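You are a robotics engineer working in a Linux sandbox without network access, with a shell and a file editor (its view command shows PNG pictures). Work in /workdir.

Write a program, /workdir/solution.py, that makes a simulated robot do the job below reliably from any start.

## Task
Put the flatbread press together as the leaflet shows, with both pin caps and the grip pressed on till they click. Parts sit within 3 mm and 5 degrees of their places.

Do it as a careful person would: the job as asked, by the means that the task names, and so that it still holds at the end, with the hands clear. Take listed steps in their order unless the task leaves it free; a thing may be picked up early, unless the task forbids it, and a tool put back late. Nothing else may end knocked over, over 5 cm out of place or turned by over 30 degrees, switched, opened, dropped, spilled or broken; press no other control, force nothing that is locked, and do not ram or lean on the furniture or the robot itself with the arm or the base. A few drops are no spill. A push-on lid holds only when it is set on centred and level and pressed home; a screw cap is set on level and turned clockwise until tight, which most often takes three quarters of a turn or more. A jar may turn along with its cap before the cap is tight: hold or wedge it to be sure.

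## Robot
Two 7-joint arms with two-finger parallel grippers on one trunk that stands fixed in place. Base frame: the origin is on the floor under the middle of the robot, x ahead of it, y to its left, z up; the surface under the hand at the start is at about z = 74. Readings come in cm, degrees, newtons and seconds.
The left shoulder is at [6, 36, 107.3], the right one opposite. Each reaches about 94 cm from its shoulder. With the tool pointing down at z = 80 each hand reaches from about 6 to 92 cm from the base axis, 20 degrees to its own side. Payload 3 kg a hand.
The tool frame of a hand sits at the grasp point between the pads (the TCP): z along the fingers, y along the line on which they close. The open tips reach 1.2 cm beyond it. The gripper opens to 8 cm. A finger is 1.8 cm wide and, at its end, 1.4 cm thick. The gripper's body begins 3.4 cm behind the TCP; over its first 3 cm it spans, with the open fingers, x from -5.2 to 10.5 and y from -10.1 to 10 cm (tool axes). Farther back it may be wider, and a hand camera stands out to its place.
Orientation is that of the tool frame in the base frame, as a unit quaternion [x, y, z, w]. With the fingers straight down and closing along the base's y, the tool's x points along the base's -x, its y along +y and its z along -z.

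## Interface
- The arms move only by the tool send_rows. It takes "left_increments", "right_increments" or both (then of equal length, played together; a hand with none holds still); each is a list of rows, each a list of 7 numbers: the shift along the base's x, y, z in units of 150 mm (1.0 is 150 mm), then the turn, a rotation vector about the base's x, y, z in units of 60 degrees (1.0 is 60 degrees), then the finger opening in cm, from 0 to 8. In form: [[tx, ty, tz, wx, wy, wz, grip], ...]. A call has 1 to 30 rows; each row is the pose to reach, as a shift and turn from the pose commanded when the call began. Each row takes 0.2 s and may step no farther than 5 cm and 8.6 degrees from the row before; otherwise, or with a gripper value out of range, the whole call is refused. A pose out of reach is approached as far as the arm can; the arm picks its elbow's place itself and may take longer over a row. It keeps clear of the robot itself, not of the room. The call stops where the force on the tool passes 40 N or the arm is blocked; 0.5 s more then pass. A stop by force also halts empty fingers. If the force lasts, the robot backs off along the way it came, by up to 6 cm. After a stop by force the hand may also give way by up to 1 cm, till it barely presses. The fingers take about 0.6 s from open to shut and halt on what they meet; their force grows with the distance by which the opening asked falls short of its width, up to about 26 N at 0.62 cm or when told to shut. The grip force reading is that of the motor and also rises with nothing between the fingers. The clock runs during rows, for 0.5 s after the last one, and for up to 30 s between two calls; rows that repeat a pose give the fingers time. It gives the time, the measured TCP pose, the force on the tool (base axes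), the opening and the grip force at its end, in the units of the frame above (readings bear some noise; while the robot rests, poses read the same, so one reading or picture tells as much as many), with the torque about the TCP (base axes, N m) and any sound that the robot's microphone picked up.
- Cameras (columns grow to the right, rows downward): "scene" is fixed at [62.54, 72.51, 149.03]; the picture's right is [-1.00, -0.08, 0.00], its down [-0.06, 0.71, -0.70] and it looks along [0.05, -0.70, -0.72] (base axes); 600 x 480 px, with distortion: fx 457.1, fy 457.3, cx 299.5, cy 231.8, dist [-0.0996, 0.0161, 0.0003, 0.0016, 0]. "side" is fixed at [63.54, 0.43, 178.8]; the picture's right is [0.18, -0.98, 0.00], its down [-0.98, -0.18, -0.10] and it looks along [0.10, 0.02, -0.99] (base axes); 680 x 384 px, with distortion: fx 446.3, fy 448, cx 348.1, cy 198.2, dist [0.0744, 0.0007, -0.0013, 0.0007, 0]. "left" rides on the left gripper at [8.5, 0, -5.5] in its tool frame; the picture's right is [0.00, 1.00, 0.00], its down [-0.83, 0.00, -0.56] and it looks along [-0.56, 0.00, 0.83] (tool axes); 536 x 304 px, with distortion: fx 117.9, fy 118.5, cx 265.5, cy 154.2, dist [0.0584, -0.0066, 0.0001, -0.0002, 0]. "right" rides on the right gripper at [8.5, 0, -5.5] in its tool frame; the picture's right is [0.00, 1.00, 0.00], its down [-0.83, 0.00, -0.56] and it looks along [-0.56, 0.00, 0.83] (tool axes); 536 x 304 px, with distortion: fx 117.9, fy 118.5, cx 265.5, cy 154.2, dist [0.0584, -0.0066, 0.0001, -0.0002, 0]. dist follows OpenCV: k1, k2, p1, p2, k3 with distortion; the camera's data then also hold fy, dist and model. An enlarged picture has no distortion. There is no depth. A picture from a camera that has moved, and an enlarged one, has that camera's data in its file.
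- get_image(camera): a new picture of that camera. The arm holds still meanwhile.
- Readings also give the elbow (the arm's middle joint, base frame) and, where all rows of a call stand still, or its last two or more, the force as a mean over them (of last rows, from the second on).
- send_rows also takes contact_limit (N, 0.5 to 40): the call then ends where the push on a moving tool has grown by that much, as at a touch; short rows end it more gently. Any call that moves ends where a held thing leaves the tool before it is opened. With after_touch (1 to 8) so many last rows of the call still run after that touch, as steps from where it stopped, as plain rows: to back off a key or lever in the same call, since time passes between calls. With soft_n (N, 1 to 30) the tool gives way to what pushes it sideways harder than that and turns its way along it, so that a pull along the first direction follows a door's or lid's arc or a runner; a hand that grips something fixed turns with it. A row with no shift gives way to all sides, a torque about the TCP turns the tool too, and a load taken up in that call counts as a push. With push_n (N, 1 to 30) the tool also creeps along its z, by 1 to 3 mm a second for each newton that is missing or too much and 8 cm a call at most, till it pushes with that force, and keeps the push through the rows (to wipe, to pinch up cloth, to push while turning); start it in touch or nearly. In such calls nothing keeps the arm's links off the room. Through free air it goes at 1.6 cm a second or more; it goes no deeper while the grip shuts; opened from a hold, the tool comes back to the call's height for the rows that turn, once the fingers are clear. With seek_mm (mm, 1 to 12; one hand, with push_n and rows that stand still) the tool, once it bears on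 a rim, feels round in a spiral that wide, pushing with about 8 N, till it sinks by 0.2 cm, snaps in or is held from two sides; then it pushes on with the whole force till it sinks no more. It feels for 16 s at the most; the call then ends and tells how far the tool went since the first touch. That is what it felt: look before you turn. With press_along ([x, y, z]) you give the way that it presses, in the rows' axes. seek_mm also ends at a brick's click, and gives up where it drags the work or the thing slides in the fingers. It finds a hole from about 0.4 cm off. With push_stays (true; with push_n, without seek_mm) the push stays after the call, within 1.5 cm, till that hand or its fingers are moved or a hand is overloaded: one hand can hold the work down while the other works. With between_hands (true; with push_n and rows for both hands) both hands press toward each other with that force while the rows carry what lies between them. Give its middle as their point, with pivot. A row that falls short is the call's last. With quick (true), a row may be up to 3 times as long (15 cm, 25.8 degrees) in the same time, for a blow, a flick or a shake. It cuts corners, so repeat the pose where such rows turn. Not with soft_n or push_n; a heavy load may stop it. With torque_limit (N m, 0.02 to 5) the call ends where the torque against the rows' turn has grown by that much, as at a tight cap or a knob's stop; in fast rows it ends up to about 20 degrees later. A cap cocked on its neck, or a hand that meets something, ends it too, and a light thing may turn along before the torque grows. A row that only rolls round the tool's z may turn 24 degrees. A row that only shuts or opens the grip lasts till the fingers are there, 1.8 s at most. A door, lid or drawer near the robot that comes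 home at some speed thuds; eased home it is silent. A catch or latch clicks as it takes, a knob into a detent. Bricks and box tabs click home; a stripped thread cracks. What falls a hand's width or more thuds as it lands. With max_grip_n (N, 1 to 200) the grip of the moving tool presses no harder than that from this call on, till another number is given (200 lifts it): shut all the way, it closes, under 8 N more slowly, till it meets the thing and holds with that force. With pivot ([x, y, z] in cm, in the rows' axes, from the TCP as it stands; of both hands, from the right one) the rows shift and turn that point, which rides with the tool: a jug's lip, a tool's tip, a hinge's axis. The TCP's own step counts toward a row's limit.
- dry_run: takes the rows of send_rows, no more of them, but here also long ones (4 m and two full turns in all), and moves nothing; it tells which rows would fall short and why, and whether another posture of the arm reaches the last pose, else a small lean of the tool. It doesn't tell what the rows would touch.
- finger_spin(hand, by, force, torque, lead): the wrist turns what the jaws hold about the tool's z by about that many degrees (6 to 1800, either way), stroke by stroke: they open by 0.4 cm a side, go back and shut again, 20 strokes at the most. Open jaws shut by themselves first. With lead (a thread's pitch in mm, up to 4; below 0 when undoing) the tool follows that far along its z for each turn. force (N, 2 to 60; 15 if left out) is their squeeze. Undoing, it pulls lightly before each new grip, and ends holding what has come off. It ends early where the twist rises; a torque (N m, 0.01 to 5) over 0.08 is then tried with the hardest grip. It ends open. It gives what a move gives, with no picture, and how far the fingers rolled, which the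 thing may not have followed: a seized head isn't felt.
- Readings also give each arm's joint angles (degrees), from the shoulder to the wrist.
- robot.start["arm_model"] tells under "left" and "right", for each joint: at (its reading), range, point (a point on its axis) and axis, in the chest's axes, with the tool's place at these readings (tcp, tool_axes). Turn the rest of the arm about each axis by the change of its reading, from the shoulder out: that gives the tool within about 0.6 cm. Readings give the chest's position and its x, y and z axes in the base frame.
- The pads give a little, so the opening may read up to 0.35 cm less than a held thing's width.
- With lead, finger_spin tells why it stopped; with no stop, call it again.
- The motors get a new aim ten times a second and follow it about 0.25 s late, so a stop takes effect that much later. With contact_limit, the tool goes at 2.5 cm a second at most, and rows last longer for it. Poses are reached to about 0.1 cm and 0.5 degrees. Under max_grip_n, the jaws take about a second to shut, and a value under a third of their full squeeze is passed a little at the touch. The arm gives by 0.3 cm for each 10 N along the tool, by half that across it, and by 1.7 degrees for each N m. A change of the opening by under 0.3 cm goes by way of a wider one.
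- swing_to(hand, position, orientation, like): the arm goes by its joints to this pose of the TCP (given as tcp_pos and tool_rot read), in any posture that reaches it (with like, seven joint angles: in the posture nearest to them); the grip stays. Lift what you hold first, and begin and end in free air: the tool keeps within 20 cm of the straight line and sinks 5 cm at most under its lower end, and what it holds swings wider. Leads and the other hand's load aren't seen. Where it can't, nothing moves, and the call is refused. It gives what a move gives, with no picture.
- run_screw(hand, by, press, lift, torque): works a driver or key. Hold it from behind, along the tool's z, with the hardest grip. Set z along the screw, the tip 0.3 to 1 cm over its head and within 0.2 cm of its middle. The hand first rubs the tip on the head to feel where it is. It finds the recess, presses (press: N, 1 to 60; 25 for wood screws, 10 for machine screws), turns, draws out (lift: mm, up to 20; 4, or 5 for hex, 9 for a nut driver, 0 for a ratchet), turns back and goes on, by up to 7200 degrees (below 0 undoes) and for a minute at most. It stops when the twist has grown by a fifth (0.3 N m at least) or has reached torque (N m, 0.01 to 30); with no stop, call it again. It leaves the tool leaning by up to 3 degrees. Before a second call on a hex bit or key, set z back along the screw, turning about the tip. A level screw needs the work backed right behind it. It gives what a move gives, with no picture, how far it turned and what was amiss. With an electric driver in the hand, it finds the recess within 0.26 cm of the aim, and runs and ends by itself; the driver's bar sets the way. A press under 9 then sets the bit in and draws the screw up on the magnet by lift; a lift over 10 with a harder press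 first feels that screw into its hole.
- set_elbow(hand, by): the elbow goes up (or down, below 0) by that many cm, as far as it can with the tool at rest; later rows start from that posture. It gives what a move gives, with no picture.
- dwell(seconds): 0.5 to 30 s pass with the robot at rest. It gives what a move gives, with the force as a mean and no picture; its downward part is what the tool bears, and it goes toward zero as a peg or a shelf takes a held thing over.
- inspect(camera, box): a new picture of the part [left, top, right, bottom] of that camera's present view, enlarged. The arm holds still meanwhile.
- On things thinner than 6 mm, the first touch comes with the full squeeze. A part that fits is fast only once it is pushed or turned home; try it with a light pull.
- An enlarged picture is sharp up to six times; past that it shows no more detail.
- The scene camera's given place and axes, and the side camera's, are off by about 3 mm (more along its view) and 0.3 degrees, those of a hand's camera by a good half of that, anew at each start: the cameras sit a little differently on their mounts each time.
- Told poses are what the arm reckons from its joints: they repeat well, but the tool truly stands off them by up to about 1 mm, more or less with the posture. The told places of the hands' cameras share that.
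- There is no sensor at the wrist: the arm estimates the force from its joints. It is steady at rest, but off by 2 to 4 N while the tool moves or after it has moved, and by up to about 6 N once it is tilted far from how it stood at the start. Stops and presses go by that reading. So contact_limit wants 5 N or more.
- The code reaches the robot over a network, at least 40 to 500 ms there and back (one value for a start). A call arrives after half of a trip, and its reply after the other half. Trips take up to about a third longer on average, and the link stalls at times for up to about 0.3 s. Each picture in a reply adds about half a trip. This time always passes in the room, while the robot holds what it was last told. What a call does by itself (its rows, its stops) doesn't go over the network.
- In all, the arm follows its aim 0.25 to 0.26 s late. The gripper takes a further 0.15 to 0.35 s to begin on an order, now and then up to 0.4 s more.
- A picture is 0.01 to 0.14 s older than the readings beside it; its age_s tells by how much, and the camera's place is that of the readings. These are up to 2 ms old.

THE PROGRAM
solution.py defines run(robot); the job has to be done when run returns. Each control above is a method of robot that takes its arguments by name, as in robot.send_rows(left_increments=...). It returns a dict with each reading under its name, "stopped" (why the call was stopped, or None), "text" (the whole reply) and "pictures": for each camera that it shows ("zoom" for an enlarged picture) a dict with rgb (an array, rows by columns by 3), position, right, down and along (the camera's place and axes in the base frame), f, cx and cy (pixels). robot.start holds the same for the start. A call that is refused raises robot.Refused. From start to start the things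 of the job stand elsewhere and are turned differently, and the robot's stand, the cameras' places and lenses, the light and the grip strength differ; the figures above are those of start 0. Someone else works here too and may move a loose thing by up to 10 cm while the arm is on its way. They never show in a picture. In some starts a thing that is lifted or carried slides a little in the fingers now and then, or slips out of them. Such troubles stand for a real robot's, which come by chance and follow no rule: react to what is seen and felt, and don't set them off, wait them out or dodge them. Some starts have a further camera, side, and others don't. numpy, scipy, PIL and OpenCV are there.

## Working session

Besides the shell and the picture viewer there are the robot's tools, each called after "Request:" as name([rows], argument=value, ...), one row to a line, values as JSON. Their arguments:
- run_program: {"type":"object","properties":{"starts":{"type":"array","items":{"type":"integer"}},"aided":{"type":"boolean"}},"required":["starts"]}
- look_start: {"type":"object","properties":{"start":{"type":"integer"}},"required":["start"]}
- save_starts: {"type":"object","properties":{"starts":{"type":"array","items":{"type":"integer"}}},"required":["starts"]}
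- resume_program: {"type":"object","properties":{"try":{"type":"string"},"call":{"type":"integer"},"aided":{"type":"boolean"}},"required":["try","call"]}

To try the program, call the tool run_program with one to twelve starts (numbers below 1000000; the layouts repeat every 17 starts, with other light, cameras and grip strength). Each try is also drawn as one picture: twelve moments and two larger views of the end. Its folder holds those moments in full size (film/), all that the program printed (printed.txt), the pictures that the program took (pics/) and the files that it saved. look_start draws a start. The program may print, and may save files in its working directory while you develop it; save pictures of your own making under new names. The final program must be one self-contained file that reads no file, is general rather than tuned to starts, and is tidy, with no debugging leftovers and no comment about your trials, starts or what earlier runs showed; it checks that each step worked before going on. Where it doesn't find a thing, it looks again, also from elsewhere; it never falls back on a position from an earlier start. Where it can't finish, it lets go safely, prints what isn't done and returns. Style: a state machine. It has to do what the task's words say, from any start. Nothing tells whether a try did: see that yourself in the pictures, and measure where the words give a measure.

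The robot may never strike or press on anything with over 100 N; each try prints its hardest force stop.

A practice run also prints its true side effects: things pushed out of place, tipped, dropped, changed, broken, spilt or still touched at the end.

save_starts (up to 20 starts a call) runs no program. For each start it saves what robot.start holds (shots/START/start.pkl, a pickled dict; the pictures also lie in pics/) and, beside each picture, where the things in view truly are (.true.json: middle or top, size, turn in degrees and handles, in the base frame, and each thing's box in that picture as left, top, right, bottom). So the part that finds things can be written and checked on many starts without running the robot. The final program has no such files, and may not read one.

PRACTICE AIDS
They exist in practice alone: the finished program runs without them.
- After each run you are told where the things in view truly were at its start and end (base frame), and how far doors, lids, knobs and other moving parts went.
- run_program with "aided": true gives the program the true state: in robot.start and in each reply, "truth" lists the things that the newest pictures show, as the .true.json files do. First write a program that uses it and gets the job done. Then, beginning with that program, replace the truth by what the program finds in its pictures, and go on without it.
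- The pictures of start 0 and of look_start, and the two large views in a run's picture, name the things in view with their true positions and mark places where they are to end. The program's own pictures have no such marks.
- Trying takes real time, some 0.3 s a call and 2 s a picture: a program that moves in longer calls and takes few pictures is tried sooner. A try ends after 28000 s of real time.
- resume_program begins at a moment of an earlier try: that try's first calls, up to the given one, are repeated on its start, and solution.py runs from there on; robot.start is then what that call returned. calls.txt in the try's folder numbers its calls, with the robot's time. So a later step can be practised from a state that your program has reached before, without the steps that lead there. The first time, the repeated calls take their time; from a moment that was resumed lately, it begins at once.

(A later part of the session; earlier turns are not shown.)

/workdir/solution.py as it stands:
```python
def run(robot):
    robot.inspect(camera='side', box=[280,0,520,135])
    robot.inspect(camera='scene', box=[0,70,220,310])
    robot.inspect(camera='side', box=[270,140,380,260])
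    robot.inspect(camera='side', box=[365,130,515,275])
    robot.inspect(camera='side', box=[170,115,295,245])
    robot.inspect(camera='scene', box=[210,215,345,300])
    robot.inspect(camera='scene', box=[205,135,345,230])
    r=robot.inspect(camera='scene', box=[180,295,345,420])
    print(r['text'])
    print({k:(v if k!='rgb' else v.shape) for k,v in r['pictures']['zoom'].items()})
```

View /workdir/runs/002_start0/film.png

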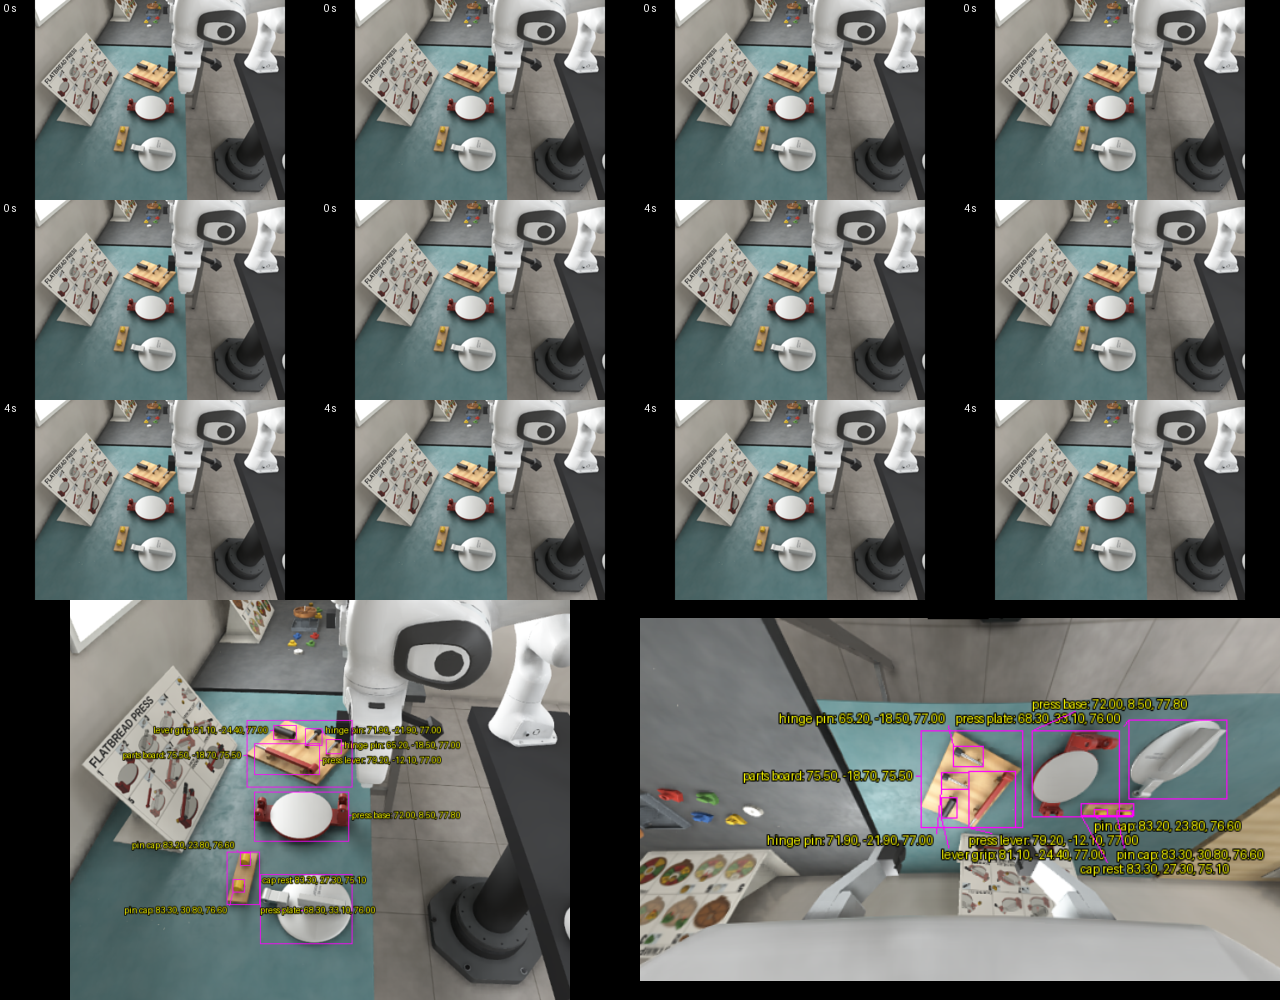

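View /workdir/runs/002_start0/pics/001_zoom.png

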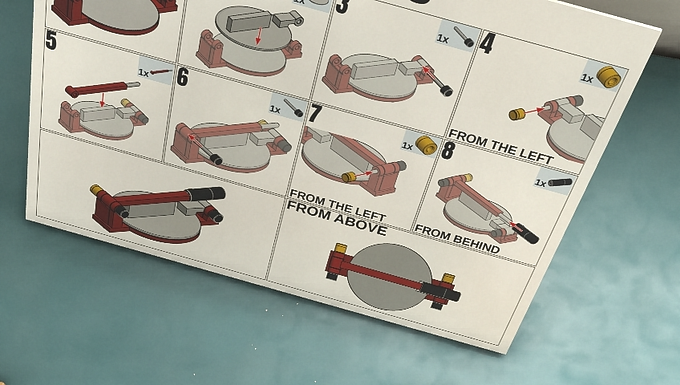

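View /workdir/runs/002_start0/pics/002_zoom.png

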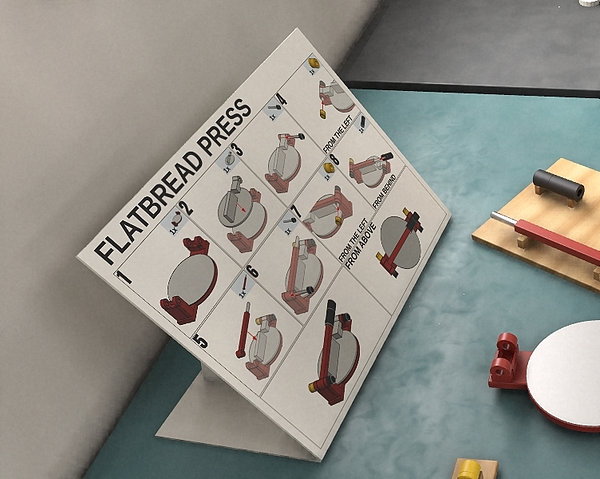

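```bash
cd /workdir; cat > dev/mont.py <<'E'
import sys
from PIL import Image, ImageDraw
def mont(files,out,cols=2,w=None,label=True):
    ims=[Image.open(f).convert('RGB') if isinstance(f,str) else Image.fromarray(f) for f in files]
    if w: ims=[i.resize((w,int(i.size[1]*w/i.size[0])),Image.LANCZOS) for i in ims]
    W=max(i.size[0] for i in ims);H=max(i.size[1] for i in ims)
    rows=(len(ims)+cols-1)//cols
    M=Image.new('RGB',(W*cols,H*rows))
    d=ImageDraw.Draw(M)
    for k,i in enumerate(ims):
        M.paste(i,((k%cols)*W,(k//cols)*H))
        if label: d.text(((k%cols)*W+2,(k//cols)*H+2),(files[k][-28:] if isinstance(files[k],str) else str(k)),fill=(255,255,0))
    M.save(out)
if __name__=='__main__':
    mont(sys.argv[4:],sys.argv[1],int(sys.argv[2]),int(sys.argv[3]) or None)
E
python3 dev/mont.py /tmp/m.png 2 0 runs/002_start0/pics/00[3-8]_zoom.png; python3 dev/mont.py /tmp/m2.png 4 450 $(for i in $(seq 1 16); do echo shots/$i/pics/000_scene.png; done)
```

```text
(no output)
```

View /tmp/m.png

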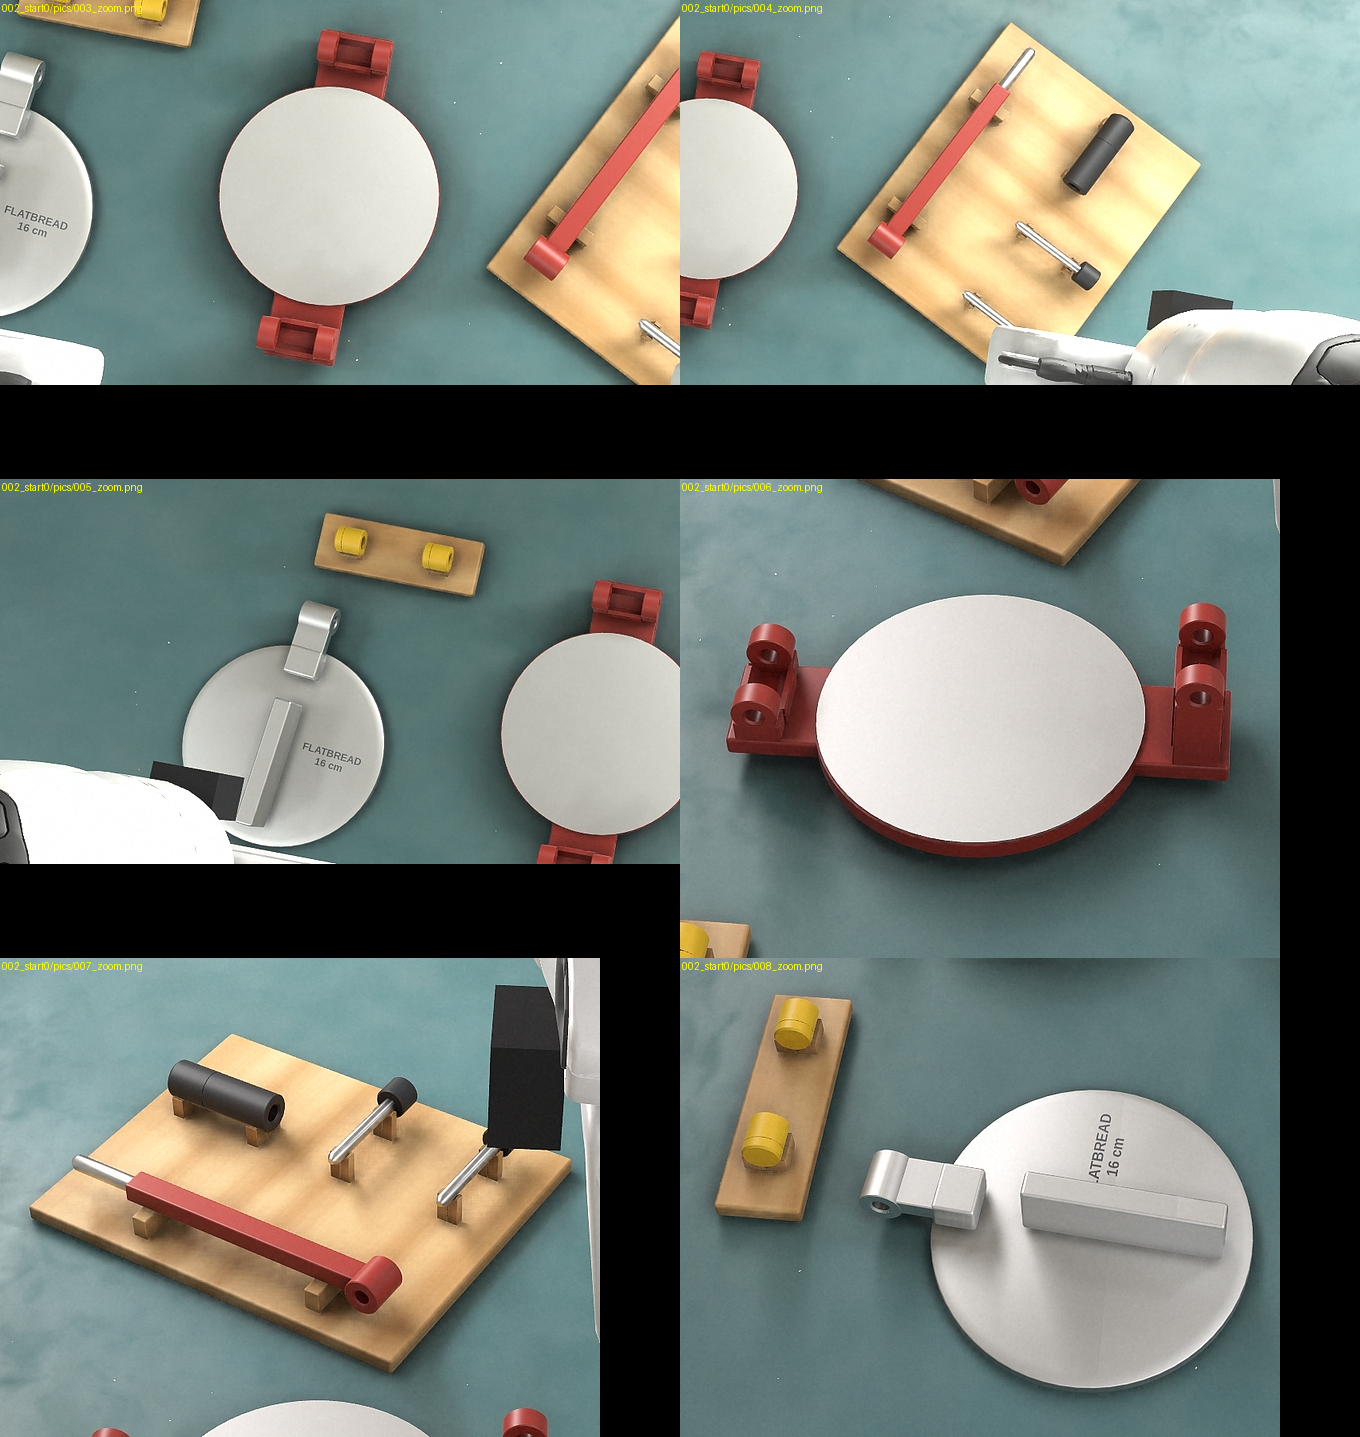

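View /tmp/m2.png

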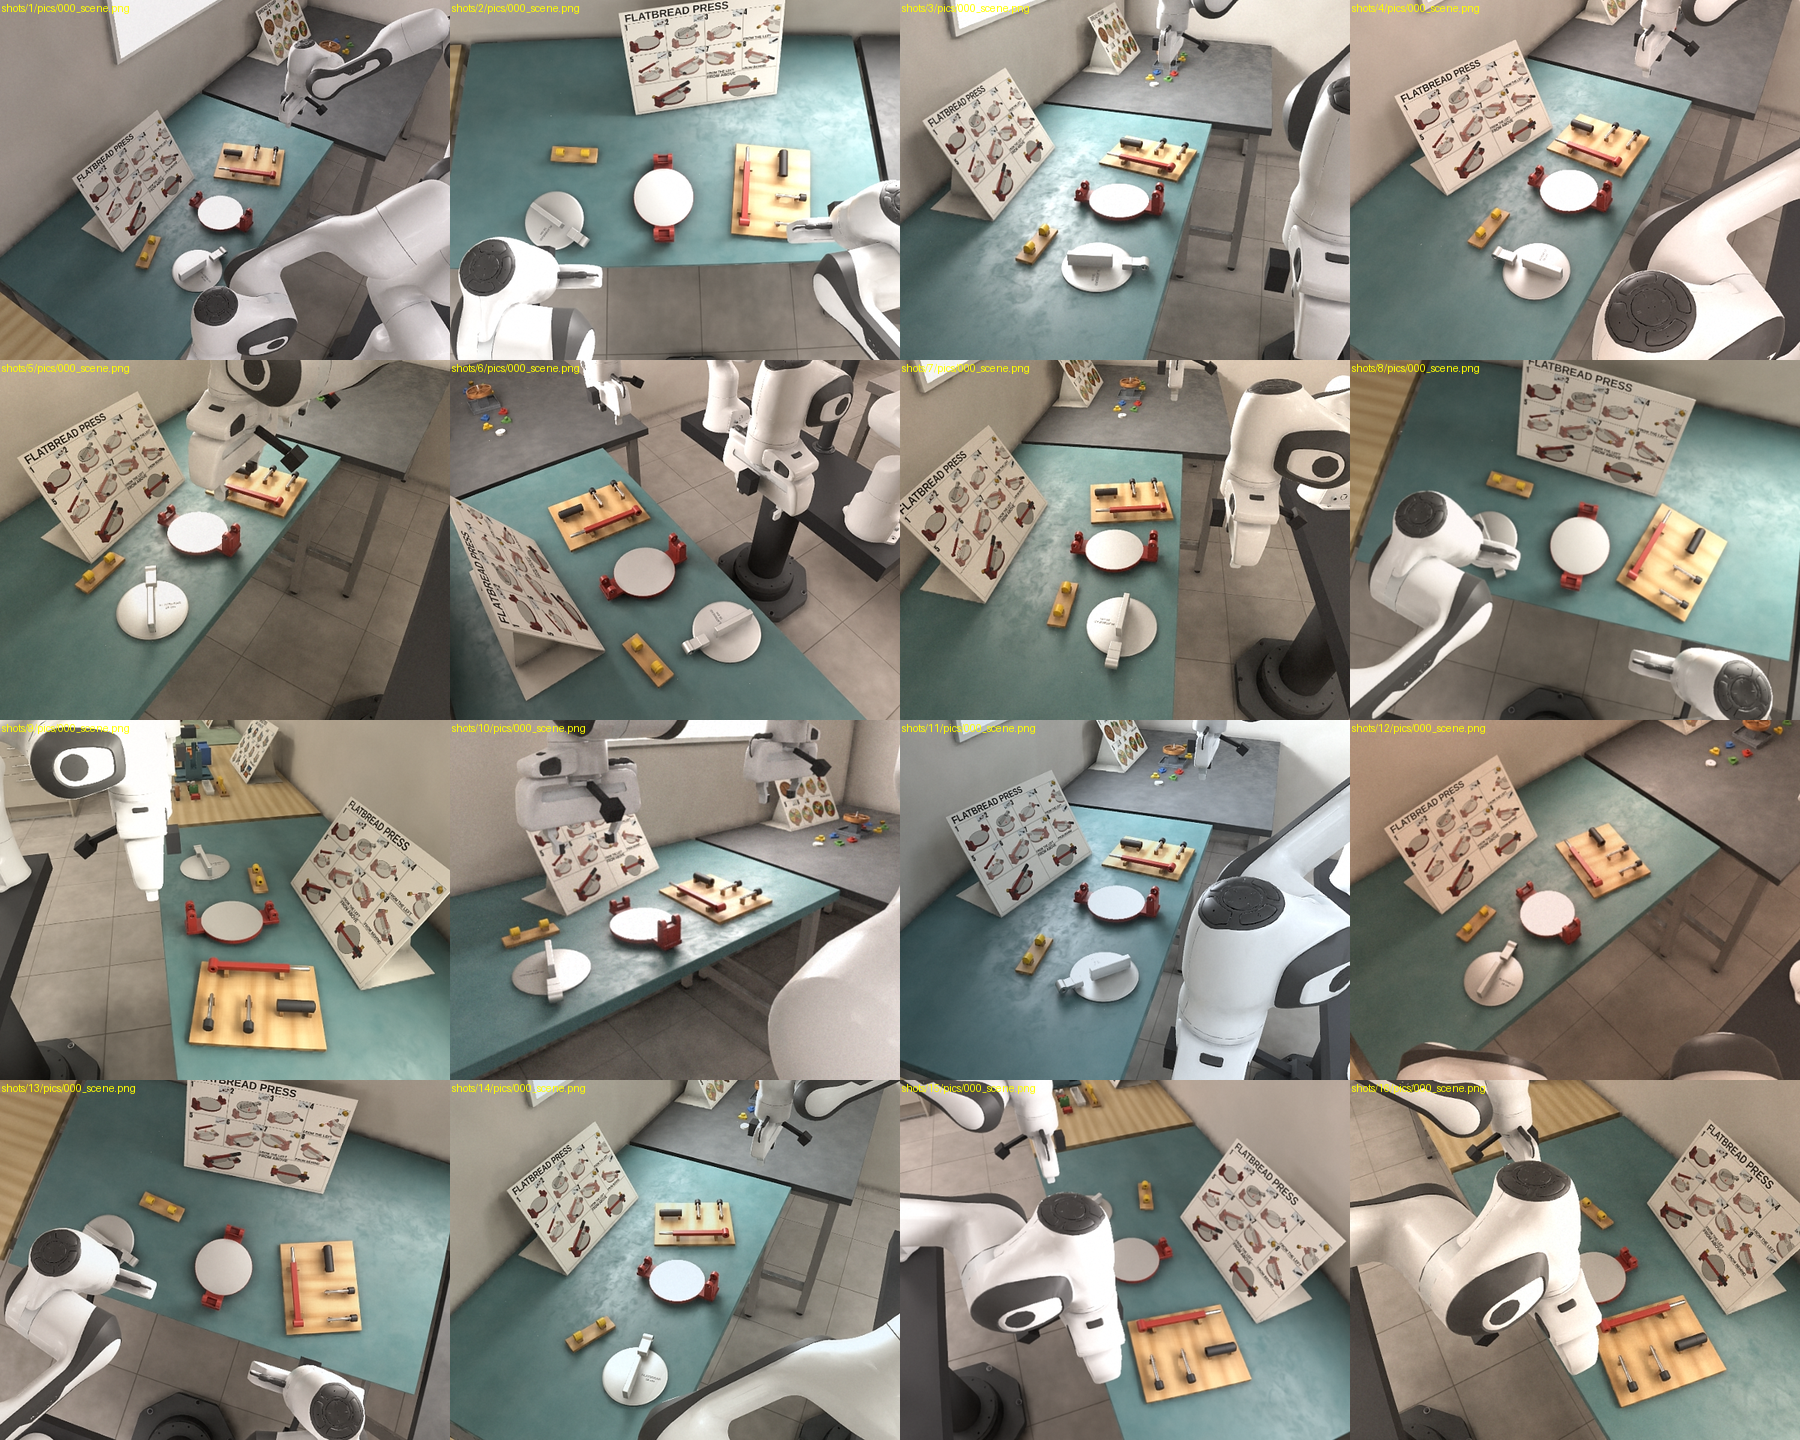

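```bash
cd /workdir; cat > dev/base.py <<'E'
import numpy as np, pickle, math
from scipy.spatial.transform import Rotation as Rot

def rz(a): return Rot.from_euler('z',a,degrees=True)
def ry(a): return Rot.from_euler('y',a,degrees=True)
def rx(a): return Rot.from_euler('x',a,degrees=True)
DOWN=Rot.from_quat([0,1,0,0])
class Bot:
    def __init__(s,robot):
        s.r=robot; s.last=robot.start
        s.p={h:np.array(robot.start[h+'_tcp_pos'],float) for h in('left','right')}
        s.R={h:Rot.from_quat(robot.start[h+'_tool_rot']) for h in('left','right')}
        s.g={h:8.0 for h in('left','right')}
        s.n=0
    def move(s,h,p=None,R=None,g=None,step=4.0,astep=8.0,**kw):
        p=s.p[h] if p is None else np.array(p,float); R=s.R[h] if R is None else R
        if g is not None: s.g[h]=g
        d=p-s.p[h]; w=(R*s.R[h].inv()).as_rotvec(degrees=True)
        n=max(1,math.ceil(np.linalg.norm(d)/step),math.ceil(np.linalg.norm(w)/astep))
        n=min(n,30)
        rows=[[*(d*k/n/15),*(w*k/n/60),s.g[h]] for k in range(1,n+1)]
        rows=[[float(x) for x in r] for r in rows]
        r=s.r.send_rows(**{h+'_increments':rows},**kw)
        s.last=r
        s.p[h]=p;s.R[h]=R
        print(h,np.round(p,2),'->',r[h+'_tcp_pos'],np.round((Rot.from_quat(r[h+'_tool_rot'])*R.inv()).as_rotvec(degrees=True),2),r[h+'_contact_force'],r[h+'_finger_gap'],r[h+'_joint angles'],r['stopped'])
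        return r
    def look(s,h,target,half,name):
        R=Rot.from_quat(s.last[h+'_tool_rot']); p=np.array(s.last[h+'_tcp_pos'])
        c=R.inv().apply(np.array(target)-p)-np.array([8.5,0,-5.5])
        x=c[1];y=c@np.array([-.826,0,-.563]);z=c@np.array([-.563,0,.826])
        u=265.5+117.9*x/z;v=154.2+118.5*y/z;k=half*118/z
        r=s.r.inspect(camera=h,box=[int(u-k),int(v-k*.567),int(u+k),int(v+k*.567)])
        pickle.dump(r,open(name+'.pkl','wb'))
        print(name,r['text'][-100:],r['pictures']['zoom']['f'])
        return r
E
cat dev/base.py > solution.py; cat >> solution.py <<'E'
def run(robot):
    b=Bot(robot)
    for box in ([225,10,335,95],[335,0,445,85],[235,60,345,150],[335,50,445,135]):
        robot.inspect(camera='scene',box=box)
    r=b.move('right',[62,-21,92],DOWN)
    print(r['text']); print(r.keys(), r['pictures'].keys())
    print(r.get('truth'))
    r=robot.get_image(camera='right'); print(r['text'],r.keys())
    r=b.look('right',[63.6,-24.3,77],8,'a');print(r.keys())
    b.look('right',[72,-20,77],20,'b')
    b.move('left',[60,8.5,92],DOWN)
    b.look('left',[61.5,8.5,80],6,'c')
    b.look('left',[72,8.5,77],20,'d')
    b.look('left',b.p['left'],6,'e')
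E
```

```text
(no output)
```

Request:
run_program(starts=[2], aided=true)

```text
start 2: the program ran to its end; ended at 7 s after 12 calls; force stops 0; side effects: none; picture: runs/003_start2/film.png
truly, at the start (base frame, cm): press plate middle [65.5, 36.7, 76.0], turned 145.0 degrees; press lever middle [74.4, -13.5, 77.0], turned -97.0 degrees; hinge pin middle [71.0, -25.3, 77.0], turned -102.0 degrees; hinge pin middle [63.6, -24.3, 77.0], turned -102.0 degrees; pin cap middle [84.7, 30.0, 76.6], turned 86.0 degrees; pin cap middle [85.3, 37.0, 76.6], turned 86.0 degrees; lever grip middle [80.4, -24.3, 77.0], turned -97.0 degrees; parts board middle [73.3, -21.0, 75.5], turned -97.0 degrees; press base middle [72.0, 8.5, 77.8], turned -90.0 degrees
truly, at the end (base frame, cm): press plate middle [65.5, 36.7, 76.0], turned 145.0 degrees; press lever middle [74.4, -13.5, 77.0], turned -97.0 degrees; hinge pin middle [71.0, -25.3, 77.0], turned -102.0 degrees; hinge pin middle [63.6, -24.3, 77.0], turned -102.0 degrees; pin cap middle [84.7, 30.0, 76.6], turned 86.0 degrees; pin cap middle [85.3, 37.0, 76.6], turned 86.0 degrees; lever grip middle [80.4, -24.3, 77.0], turned -97.0 degrees; press base middle [72.0, 8.5, 77.8], turned -90.0 degrees; parts board middle [73.3, -21.0, 75.5], turned -97.0 degrees; cap rest middle [85.0, 33.5, 75.1], turned -94.0 degrees
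oint angles: [9.9, 16.7, 5.2, 120.5, -2.4, 42.9, 16.4]
right_elbow: [22.61, -32.29, 135.18]
right joints allow a turn about the tool's z of: [110.0, -260.0]
chest position: [0.03, -0.02, 107.31]
chest axes: [[1.0, 0.0001, -0.0001], [-0.0001, 1.0, 0.0], [0.0001, 0.0, 1.0]]
dict_keys(['stopped', 'text', 't', 'left_tcp_pos', 'left_tool_rot', 'left_contact_force', 'left_moment', 'left_finger_gap', 'left_gripper_force', 'left_joint angles', 'left_elbow', 'right_tcp_pos', 'right_tool_rot', 'right_contact_force', 'right_moment', 'right_finger_gap', 'right_gripper_force', 'right_joint angles', 'right_elbow', "right joints allow a turn about the tool's z of", 'chest position', 'chest axes', 'truth', 'pictures']) dict_keys([])
[{'name': 'press plate', 'centre': [65.5, 36.7, 76.0], 'size': [16.0, 19.5, 4.0], 'yaw': 145.0, 'tilt': 0, 'foot_top_z': [74.0, 78.0]}, {'name': 'press lever', 'centre': [74.4, -13.5, 77.0], 'size': [2.6, 2.2, 22.1], 'yaw': -97.0, 'tilt': 90, 'foot_top_z': [75.9, 78.1]}, {'name': 'hinge pin', 'centre': [71.0, -25.3, 77.0], 'size': [2.0, 2.0, 8.3], 'yaw': -102.0, 'tilt': 90, 'foot_top_z': [76.0, 78.0]}, {'name': 'hinge pin', 'centre': [63.6, -24.3, 77.0], 'size': [2.0, 2.0, 8.3], 'yaw': -102.0, 'tilt': 90, 'foot_top_z': [76.0, 78.0]}, {'name': 'pin cap', 'centre': [84.7, 30.0, 76.6], 'size': [2.0, 2.0, 2.0], 'yaw': 86.0, 'tilt': 90, 'foot_top_z': [75.6, 77.6]}, {'name': 'pin cap', 'centre': [85.3, 37.0, 76.6], 'size': [2.0, 2.0, 2.0], 'yaw': 86.0, 'tilt': 90, 'foot_top_z': [75.6, 77.6]}, {'name': 'lever grip', 'centre': [80.4, -24.3, 77.0], 'size': [2.4, 2.4, 7.5], 'yaw': -97.0, 'tilt': 91, 'foot_top_z': [75.7, 78.2]}, {'name': 'parts board', 'centre': [73.3, -21.0, 75.5], 'size': [21.0, 25.5, 2.9], 'yaw': -97.0, 'tilt': 0, 'foot_top_z': [74.0, 76.9]}, {'name':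 'press base', 'centre': [72.0, 8.5, 77.8], 'size': [16.0, 24.0, 7.7], 'yaw': -90.0, 'tilt': 0, 'foot_top_z': [74.0, 81.7]}]
taken dict_keys(['stopped', 'text', 'taken', 'truth', 'pictures'])
a 6.45 times; it has an f, cx and cy of its own 760.8
dict_keys(['stopped', 'text', '6.45 times; it has an f, cx and cy of its own', 'truth', 'pictures'])
b 3.18 times; it has an f, cx and cy of its own 374.6
left [60.   8.5 92. ] -> [59.99, 8.52, 92.02] [0.23 0.11 0.11] [1.0, -0.9, -0.6] 8.0 [14.0, 21.1, 13.6, 114.2, -7.0, 45.6, 31.7] None
c 7.59 times; it has an f, cx and cy of its own 894.8
d 3.32 times; it has an f, cx and cy of its own 391.6
e 3.63 times; it has an f, cx and cy of its own 427.6
```

```bash
cd /workdir; head -c 1500 runs/003_start2/printed.txt; ls runs/003_start2 runs/003_start2/pics; python3 dev/mont.py /tmp/m.png 2 0 runs/003_start2/pics/00[1-4]_zoom.png;  python3 dev/mont.py /tmp/m2.png 2 700 $(ls runs/003_start2/pics/*.png | tail -6)
```

```text
right [ 62. -21.  92.] -> [62.0, -21.0, 91.98] [-0.11  0.    0.23] [-0.7, 0.1, 0.3] 8.0 [9.9, 16.7, 5.2, 120.5, -2.4, 42.9, 16.4] None
t: 2.9
left_tcp_pos: [49.38, 29.02, 104.59]
left_tool_rot: [-0.001, 1.0, 0.0, 0.0]
left_contact_force: [0.3, -1.1, -1.5]
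left_moment: [0.1, 0.12, 0.07]
left_finger_gap: 8.0
left_gripper_force: 0.1
left_joint angles: [3.5, -17.0, 5.4, 141.0, 1.9, 56.0, 7.7]
left_elbow: [4.59, 35.3, 139.91]
right_tcp_pos: [62.0, -21.0, 91.98]
right_tool_rot: [-0.002, 1.0, -0.001, 0.0]
right_contact_force: [-0.7, 0.1, 0.3]
right_moment: [-0.14, 0.08, -0.11]
right_finger_gap: 8.0
right_gripper_force: 0.2
right_joint angles: [9.9, 16.7, 5.2, 120.5, -2.4, 42.9, 16.4]
right_elbow: [22.61, -32.29, 135.18]
right joints allow a turn about the tool's z of: [110.0, -260.0]
chest position: [0.03, -0.02, 107.31]
chest axes: [[1.0, 0.0001, -0.0001], [-0.0001, 1.0, 0.0], [0.0001, 0.0, 1.0]]
dict_keys(['stopped', 'text', 't', 'left_tcp_pos', 'left_tool_rot', 'left_contact_force', 'left_moment', 'left_finger_gap', 'left_gripper_force', 'left_joint angles', 'left_elbow', 'right_tcp_pos', 'right_tool_rot', 'right_contact_force', 'right_moment', 'right_finger_gap', 'right_gripper_force', 'right_joint angles', 'right_elbow', "right joints allow a turn about the tool's z of", 'chest position', 'chest axes', 'truth', 'pictures']) dict_keys([])
[{'name': 'press plate', 'centre': [65.5, 36.7, 76.0], 'size': [16.0, 19.5, 4.0], 'yaw': 145.0, 'tilt': 0, 'foot_top_z': [74.0, 78.0]}, {'nameruns/003_start2:
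a.pkl
b.pkl
c.pkl
calls.txt
d.pkl
e.pkl
film
film.png
pics
printed.txt
solution.py

runs/003_start2/pics:
000_left.json
000_left.png
000_right.json
000_right.png
000_scene.json
000_scene.png
000_side.json
000_side.png
001_zoom.json
001_zoom.png
002_zoom.json
002_zoom.png
003_zoom.json
003_zoom.png
004_zoom.json
004_zoom.png
006_right.json
006_right.png
007_zoom.json
007_zoom.png
008_zoom.json
008_zoom.png
011_zoom.json
011_zoom.png
012_zoom.json
012_zoom.png
013_zoom.json
013_zoom.png
```

View /tmp/m.png

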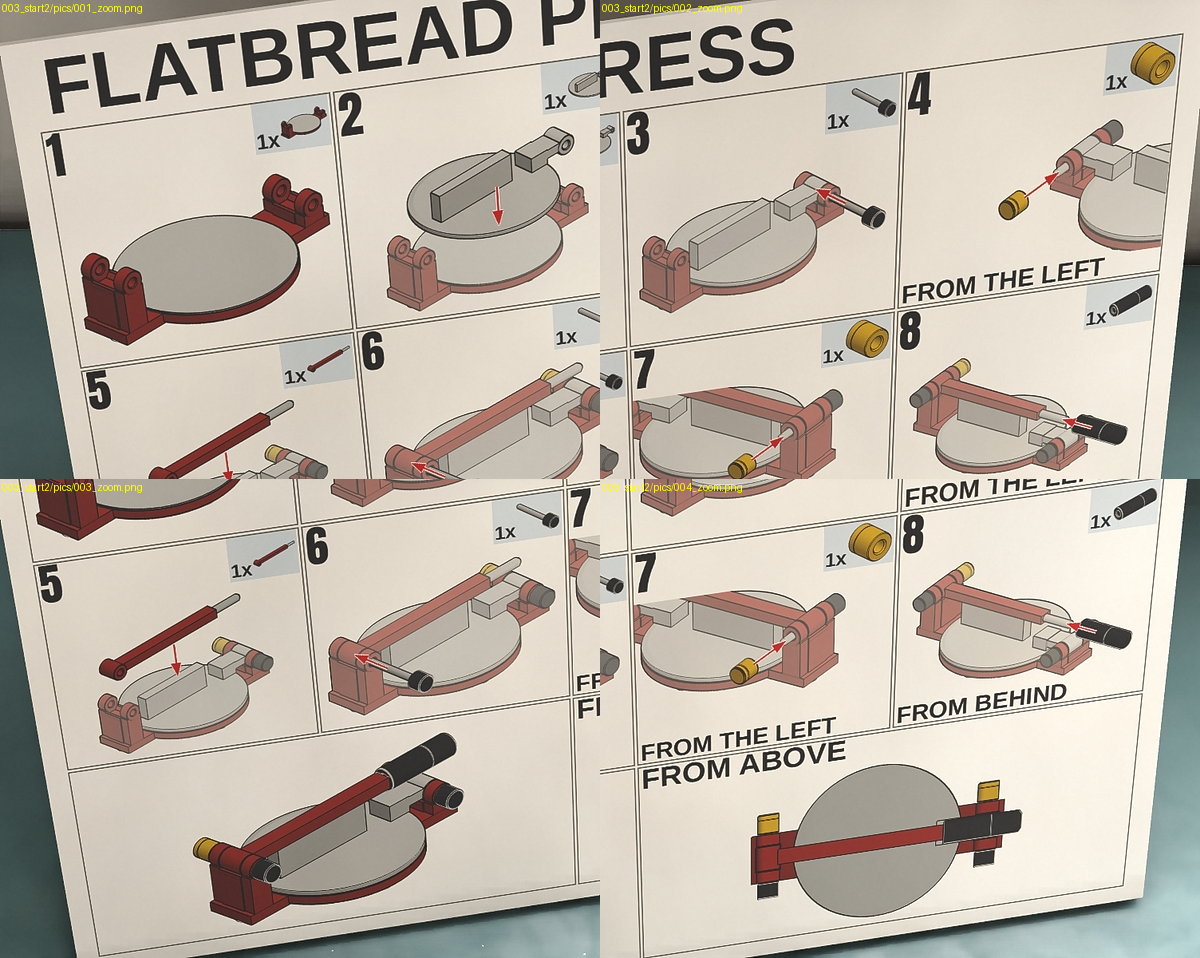

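View /tmp/m2.png

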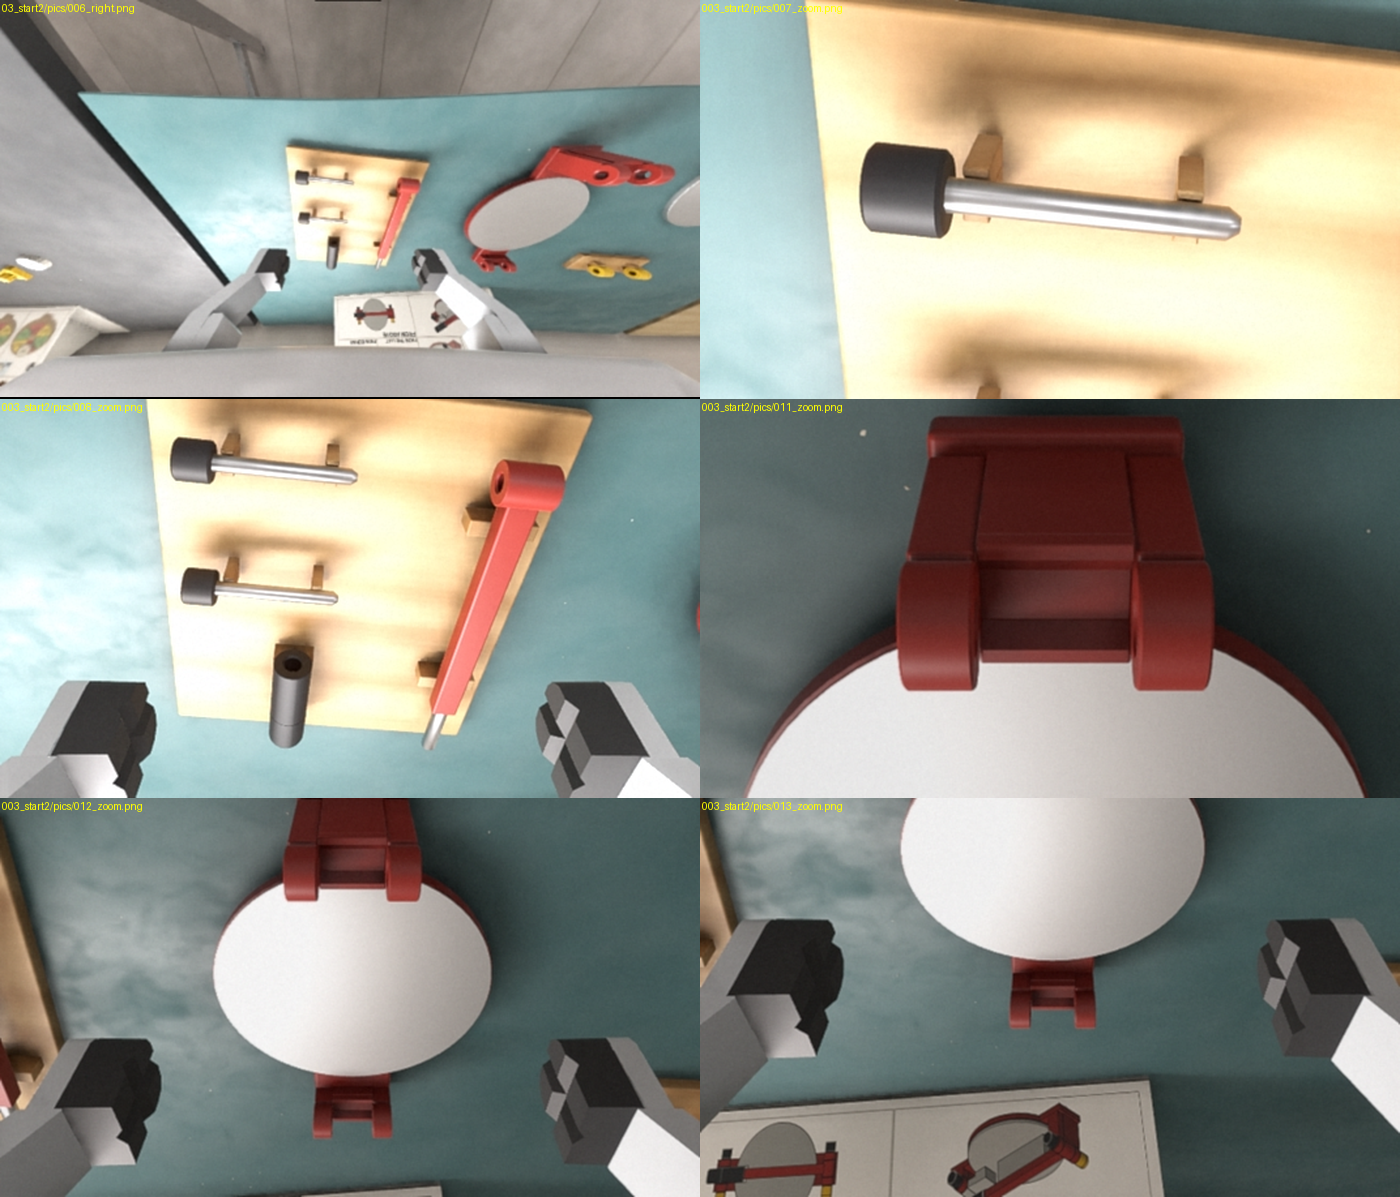

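```bash
cd /workdir; cat >> dev/base.py <<'E'
CAM=np.array([8.5,0,-5.5])
def view(b,h,target,dist,yaw,elev,half,name,tilt=0):
    R=rz(yaw)*ry(tilt)*DOWN
    d=rz(yaw).apply([-math.cos(math.radians(elev)),0,math.sin(math.radians(elev))])
    p=np.array(target)+dist*d-R.apply(CAM)
    b.move(h,p,R)
    return b.look(h,target,half,name)
E
cat dev/base.py > solution.py; cat >> solution.py <<'E'
def run(robot):
    b=Bot(robot)
    B=np.array([72,13.5,78.])
    b.move('left',[60,45,100],DOWN)
    for k,(yaw,el) in enumerate([(-90,85),(0,85),(90,60)]):
        view(b,'right',[72.5,-17.6,77],18,yaw,el,7,f'pin{k}')
        b.look('right',[81.8,-15.6,77],8,f'grip{k}')
        view(b,'right',[74.5,-5.6,77],20,yaw,el,14 if yaw else 22,f'lever{k}')
        b.look('right',[83,-5.6,77],7,f'tang{k}')
        b.look('right',[64.5,-5.6,77],7,f'eye{k}')
    for k,(yaw,el,d) in enumerate([(90,35,19),(90,85,16),(0,85,16),(-90,70,16)]):
        view(b,'right',[61.5,13.5,80],d,yaw,el,7,f'near{k}')
        view(b,'right',[82.5,13.5,79],d+1,yaw,el,7,f'far{k}')
        b.look('right',[72,13.5,76],16,f'disc{k}')
    b.move('right',[60,-20,100],DOWN)
    for k,(yaw,el) in enumerate([(71,80),(-19,85),(-109,50)]):
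        view(b,'left',[67.6,39,76],21,yaw,el,19,f'plate{k}')
        b.look('left',[59.5,42,77],8,f'knuckle{k}')
        view(b,'left',[85.4,33.2,76.6],15,yaw+19,el,6,f'cap{k}')
    b.move('left',[60,25,100],rz(-90)*DOWN)
    b.move('right',[60,-3,100],DOWN)
    b.move('left',[60,16,98],rz(-90)*ry(-30)*DOWN)
    b.look('left',[60,-7,100],7,'pad0')
    b.move('right',[60,-3,100],rz(30)*DOWN)
    b.look('left',[62,-6.5,100],7,'pad1')
    b.move('right',[60,3,100],rz(90)*DOWN)
    b.look('left',[60,3,100],7,'pad2')
    b.look('left',[60,3,106],20,'pad3')
    b.move('right',[60,3,100],rz(90)*DOWN,g=0)
    b.look('left',[60,3,100],7,'pad4')
    b.look('right',[60,3,100],3.5,'pad5')
    b.move('right',[60,3,100],rz(90)*DOWN,g=2)
    b.look('right',[60,3,100],3.5,'pad6')
    b.move('right',[60,-6,100],rz(0)*DOWN,g=2)
    b.look('left',[60,-6,108],30,'pad7')
E
```

```text
(no output)
```

Request:
run_program(starts=[10], aided=true)

```text
start 10: the program crashed; ended at 13 s after 15 calls; force stops 0; side effects: none; picture: runs/004_start10/film.png
truly, at the start (base frame, cm): press plate middle [67.6, 39.0, 76.0], turned 71.0 degrees; press lever middle [74.5, -5.6, 77.0], turned -90.0 degrees; hinge pin middle [72.5, -17.6, 77.0], turned -96.0 degrees; hinge pin middle [65.0, -17.5, 77.0], turned -96.0 degrees; pin cap middle [85.4, 33.2, 76.6], turned 87.0 degrees; pin cap middle [85.8, 40.2, 76.6], turned 87.0 degrees; lever grip middle [81.8, -15.6, 77.0], turned -90.0 degrees; press base middle [72.0, 13.5, 77.8], turned -90.0 degrees; parts board middle [74.3, -13.1, 75.5], turned -90.0 degrees; cap rest middle [85.6, 36.7, 75.1], turned -93.0 degrees
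truly, at the end (base frame, cm): press plate middle [67.6, 39.0, 76.0], turned 71.0 degrees; press lever middle [74.5, -5.6, 77.0], turned -90.0 degrees; hinge pin middle [72.5, -17.6, 77.0], turned -96.0 degrees; hinge pin middle [65.0, -17.5, 77.0], turned -96.0 degrees; pin cap middle [85.4, 33.2, 76.6], turned 87.0 degrees; pin cap middle [85.8, 40.2, 76.6], turned 87.0 degrees; lever grip middle [81.8, -15.6, 77.0], turned -90.0 degrees; parts board middle [74.3, -13.1, 75.5], turned -90.0 degrees; press base middle [72.0, 13.5, 77.8], turned -90.0 degrees; press leaflet middle [105.3, 8.3, 87.3], turned -72.0 degrees; cap rest middle [85.6, 36.7, 75.1], turned -93.0 degrees
left [ 60.  45. 100.] -> [59.99, 44.97, 99.96] [-0.11  0.11 -0.11] [0.4, -1.6, 0.3] 8.01 [-4.2, 4.7, -5.4, 123.9, 0.7, 51.6, -10.1] None
right [ 72.5  -24.53  89.43] -> [72.53, -24.54, 89.49] [-0.    0.16 -0.08] [-0.9, -0.9, 0.8] 8.01 [17.3, 33.8, -8.6, 97.4, 6.3, 49.4, 96.0] None
pin0 5.19 times; it has an f, cx and cy of its own 611.6
grip0 4.38 times; it has an f, cx and cy of its own 516.2
right [ 74.5  -12.36  91.42] -> [74.49, -12.37, 91.39] [-0.16  0.16 -0.  ] [-3.3, -0.6, 0.4] 8.01 [24.5, 41.1, -7.1, 81.6, 5.4, 57.9, 106.2] None
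lever0 2.92 times; it has an f, cx and cy of its own 343.7
tang0 5.84 times; it has an f, cx and cy of its own 688.6
eye0 5.82 times; it has an f, cx and cy of its own 685.6
right [ 79.43 -17.6   89.43] -> [79.37, -17.6, 89.37] [ 0.11 -0.23  0.11] [-2.3, 0.8, 1.4] 8.01 [9.0, 49.4, 7.5, 70.3, -6.5, 60.5, 17.0] None
pin1 5.14 times; it has an f, cx and cy of its own 606.0
grip1 6.01 times; it has an f, cx and cy of its own 708.7
right [81.26 -5.6  91.42] -> [81.01, -6.51, 91.22] [ 0.   -0.11 -0.11] [-1.8, -1.9, 0.2] 8.01 [19.7, 70.9, 6.1, 28.3, -5.9, 80.8, 22.8] None
lever1 1.92 times; it has an f, cx and cy of its own 226.4
tang1 7.19 times; it has an f, cx and cy of its own 847.5
Traceback (most recent call last):
  File "solution.py", line 53, in run
    b.look('right',[64.5,-5.6,77],7,f'eye{k}')
    ~~~~~~^^^^^^^^^^^^^^^^^^^^^^^^^^^^^^^^^^^^
  File "solution.py", line 33, in look
    r=s.r.inspect(camera=h,box=[int(u-k),int(v-k*.567),int(u+k),int(v+k*.567)])
Refused: -64 is not a number from 0 to 304
```

```bash
cd /workdir; python3 - <<'E'
s=open('dev/base.py').read()
s=s.replace("box=[int(u-k),int(v-k*.567),int(u+k),int(v+k*.567)]","box=[int(np.clip(u-k,0,500)),int(np.clip(v-k*.567,0,280)),int(np.clip(u+k,30,536)),int(np.clip(v+k*.567,20,304))]")
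open('dev/base.py','w').write(s)
E
cat dev/base.py > solution.py; cat >> solution.py <<'E'
def run(robot):
    b=Bot(robot)
    Y=3.5
    b.move('left',[55,40,100],DOWN)
    for k,(yaw,el,t) in enumerate([(-90,85,0),(0,70,0),(90,50,0)]):
        view(b,'right',[68.3,-29.4,77],18,yaw,el,7,f'pin{k}')
        b.look('right',[77.3,-26.5,77],8,f'grip{k}')
        view(b,'right',[69.2,-17.2,77],20,yaw,el,14 if yaw else 22,f'lever{k}')
        b.look('right',[78,-16.5,77],7,f'tang{k}')
        b.look('right',[59.5,-18,77],7,f'eye{k}')
    for k,(yaw,el,d) in enumerate([(90,35,19),(90,75,16),(0,75,17),(45,50,19)]):
        view(b,'right',[61.5,Y,80],d,yaw,el,7,f'near{k}')
        view(b,'right',[74,Y,79],d+1,yaw,el,16,f'disc{k}')
        b.look('right',[82.5,Y,79],7,f'far{k}')
    b.move('right',[55,-25,100],DOWN)
    for k,(yaw,el,d) in enumerate([(-90,35,22),(-90,75,16),(0,60,18)]):
        view(b,'left',[82.5,Y,79],d,yaw,el,7,f'far{k+4}')
        view(b,'left',[61.5,Y,80],d,yaw,el,7,f'near{k+4}')
    for k,(yaw,el) in enumerate([(42,60),(-48,85),(-138,50)]):
        view(b,'left',[67.6,27.2,76],21,yaw,el,19,f'plate{k}')
        b.look('left',[73.4,20.7,77],8,f'knuckle{k}')
    for k,(yaw,el) in enumerate([(-90,80),(0,55),(70,50)]):
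        view(b,'left',[84.1,23.8,76.6],15,yaw,el,6,f'cap{k}')
    b.move('left',[60,25,100],rz(-90)*DOWN)
    b.move('right',[60,-3,100],DOWN)
    b.move('left',[60,16,98],rz(-90)*ry(-30)*DOWN)
    b.look('left',[60,-7,100],7,'pad0')
    b.move('right',[60,-3,100],rz(30)*DOWN)
    b.look('left',[62,-6.5,100],7,'pad1')
    b.move('right',[60,3,100],rz(90)*DOWN)
    b.look('left',[60,3,100],7,'pad2')
    b.look('left',[60,3,106],20,'pad3')
    b.move('right',[60,3,100],rz(90)*DOWN,g=0)
    b.look('left',[60,3,100],7,'pad4')
    b.look('right',[60,3,100],3.5,'pad5')
    b.move('right',[60,3,100],rz(90)*DOWN,g=2)
    b.look('right',[60,3,100],3.5,'pad6')
    b.move('right',[60,-6,100],rz(0)*DOWN,g=2)
    b.look('left',[60,-6,108],30,'pad7')
E
```

```text
(no output)
```

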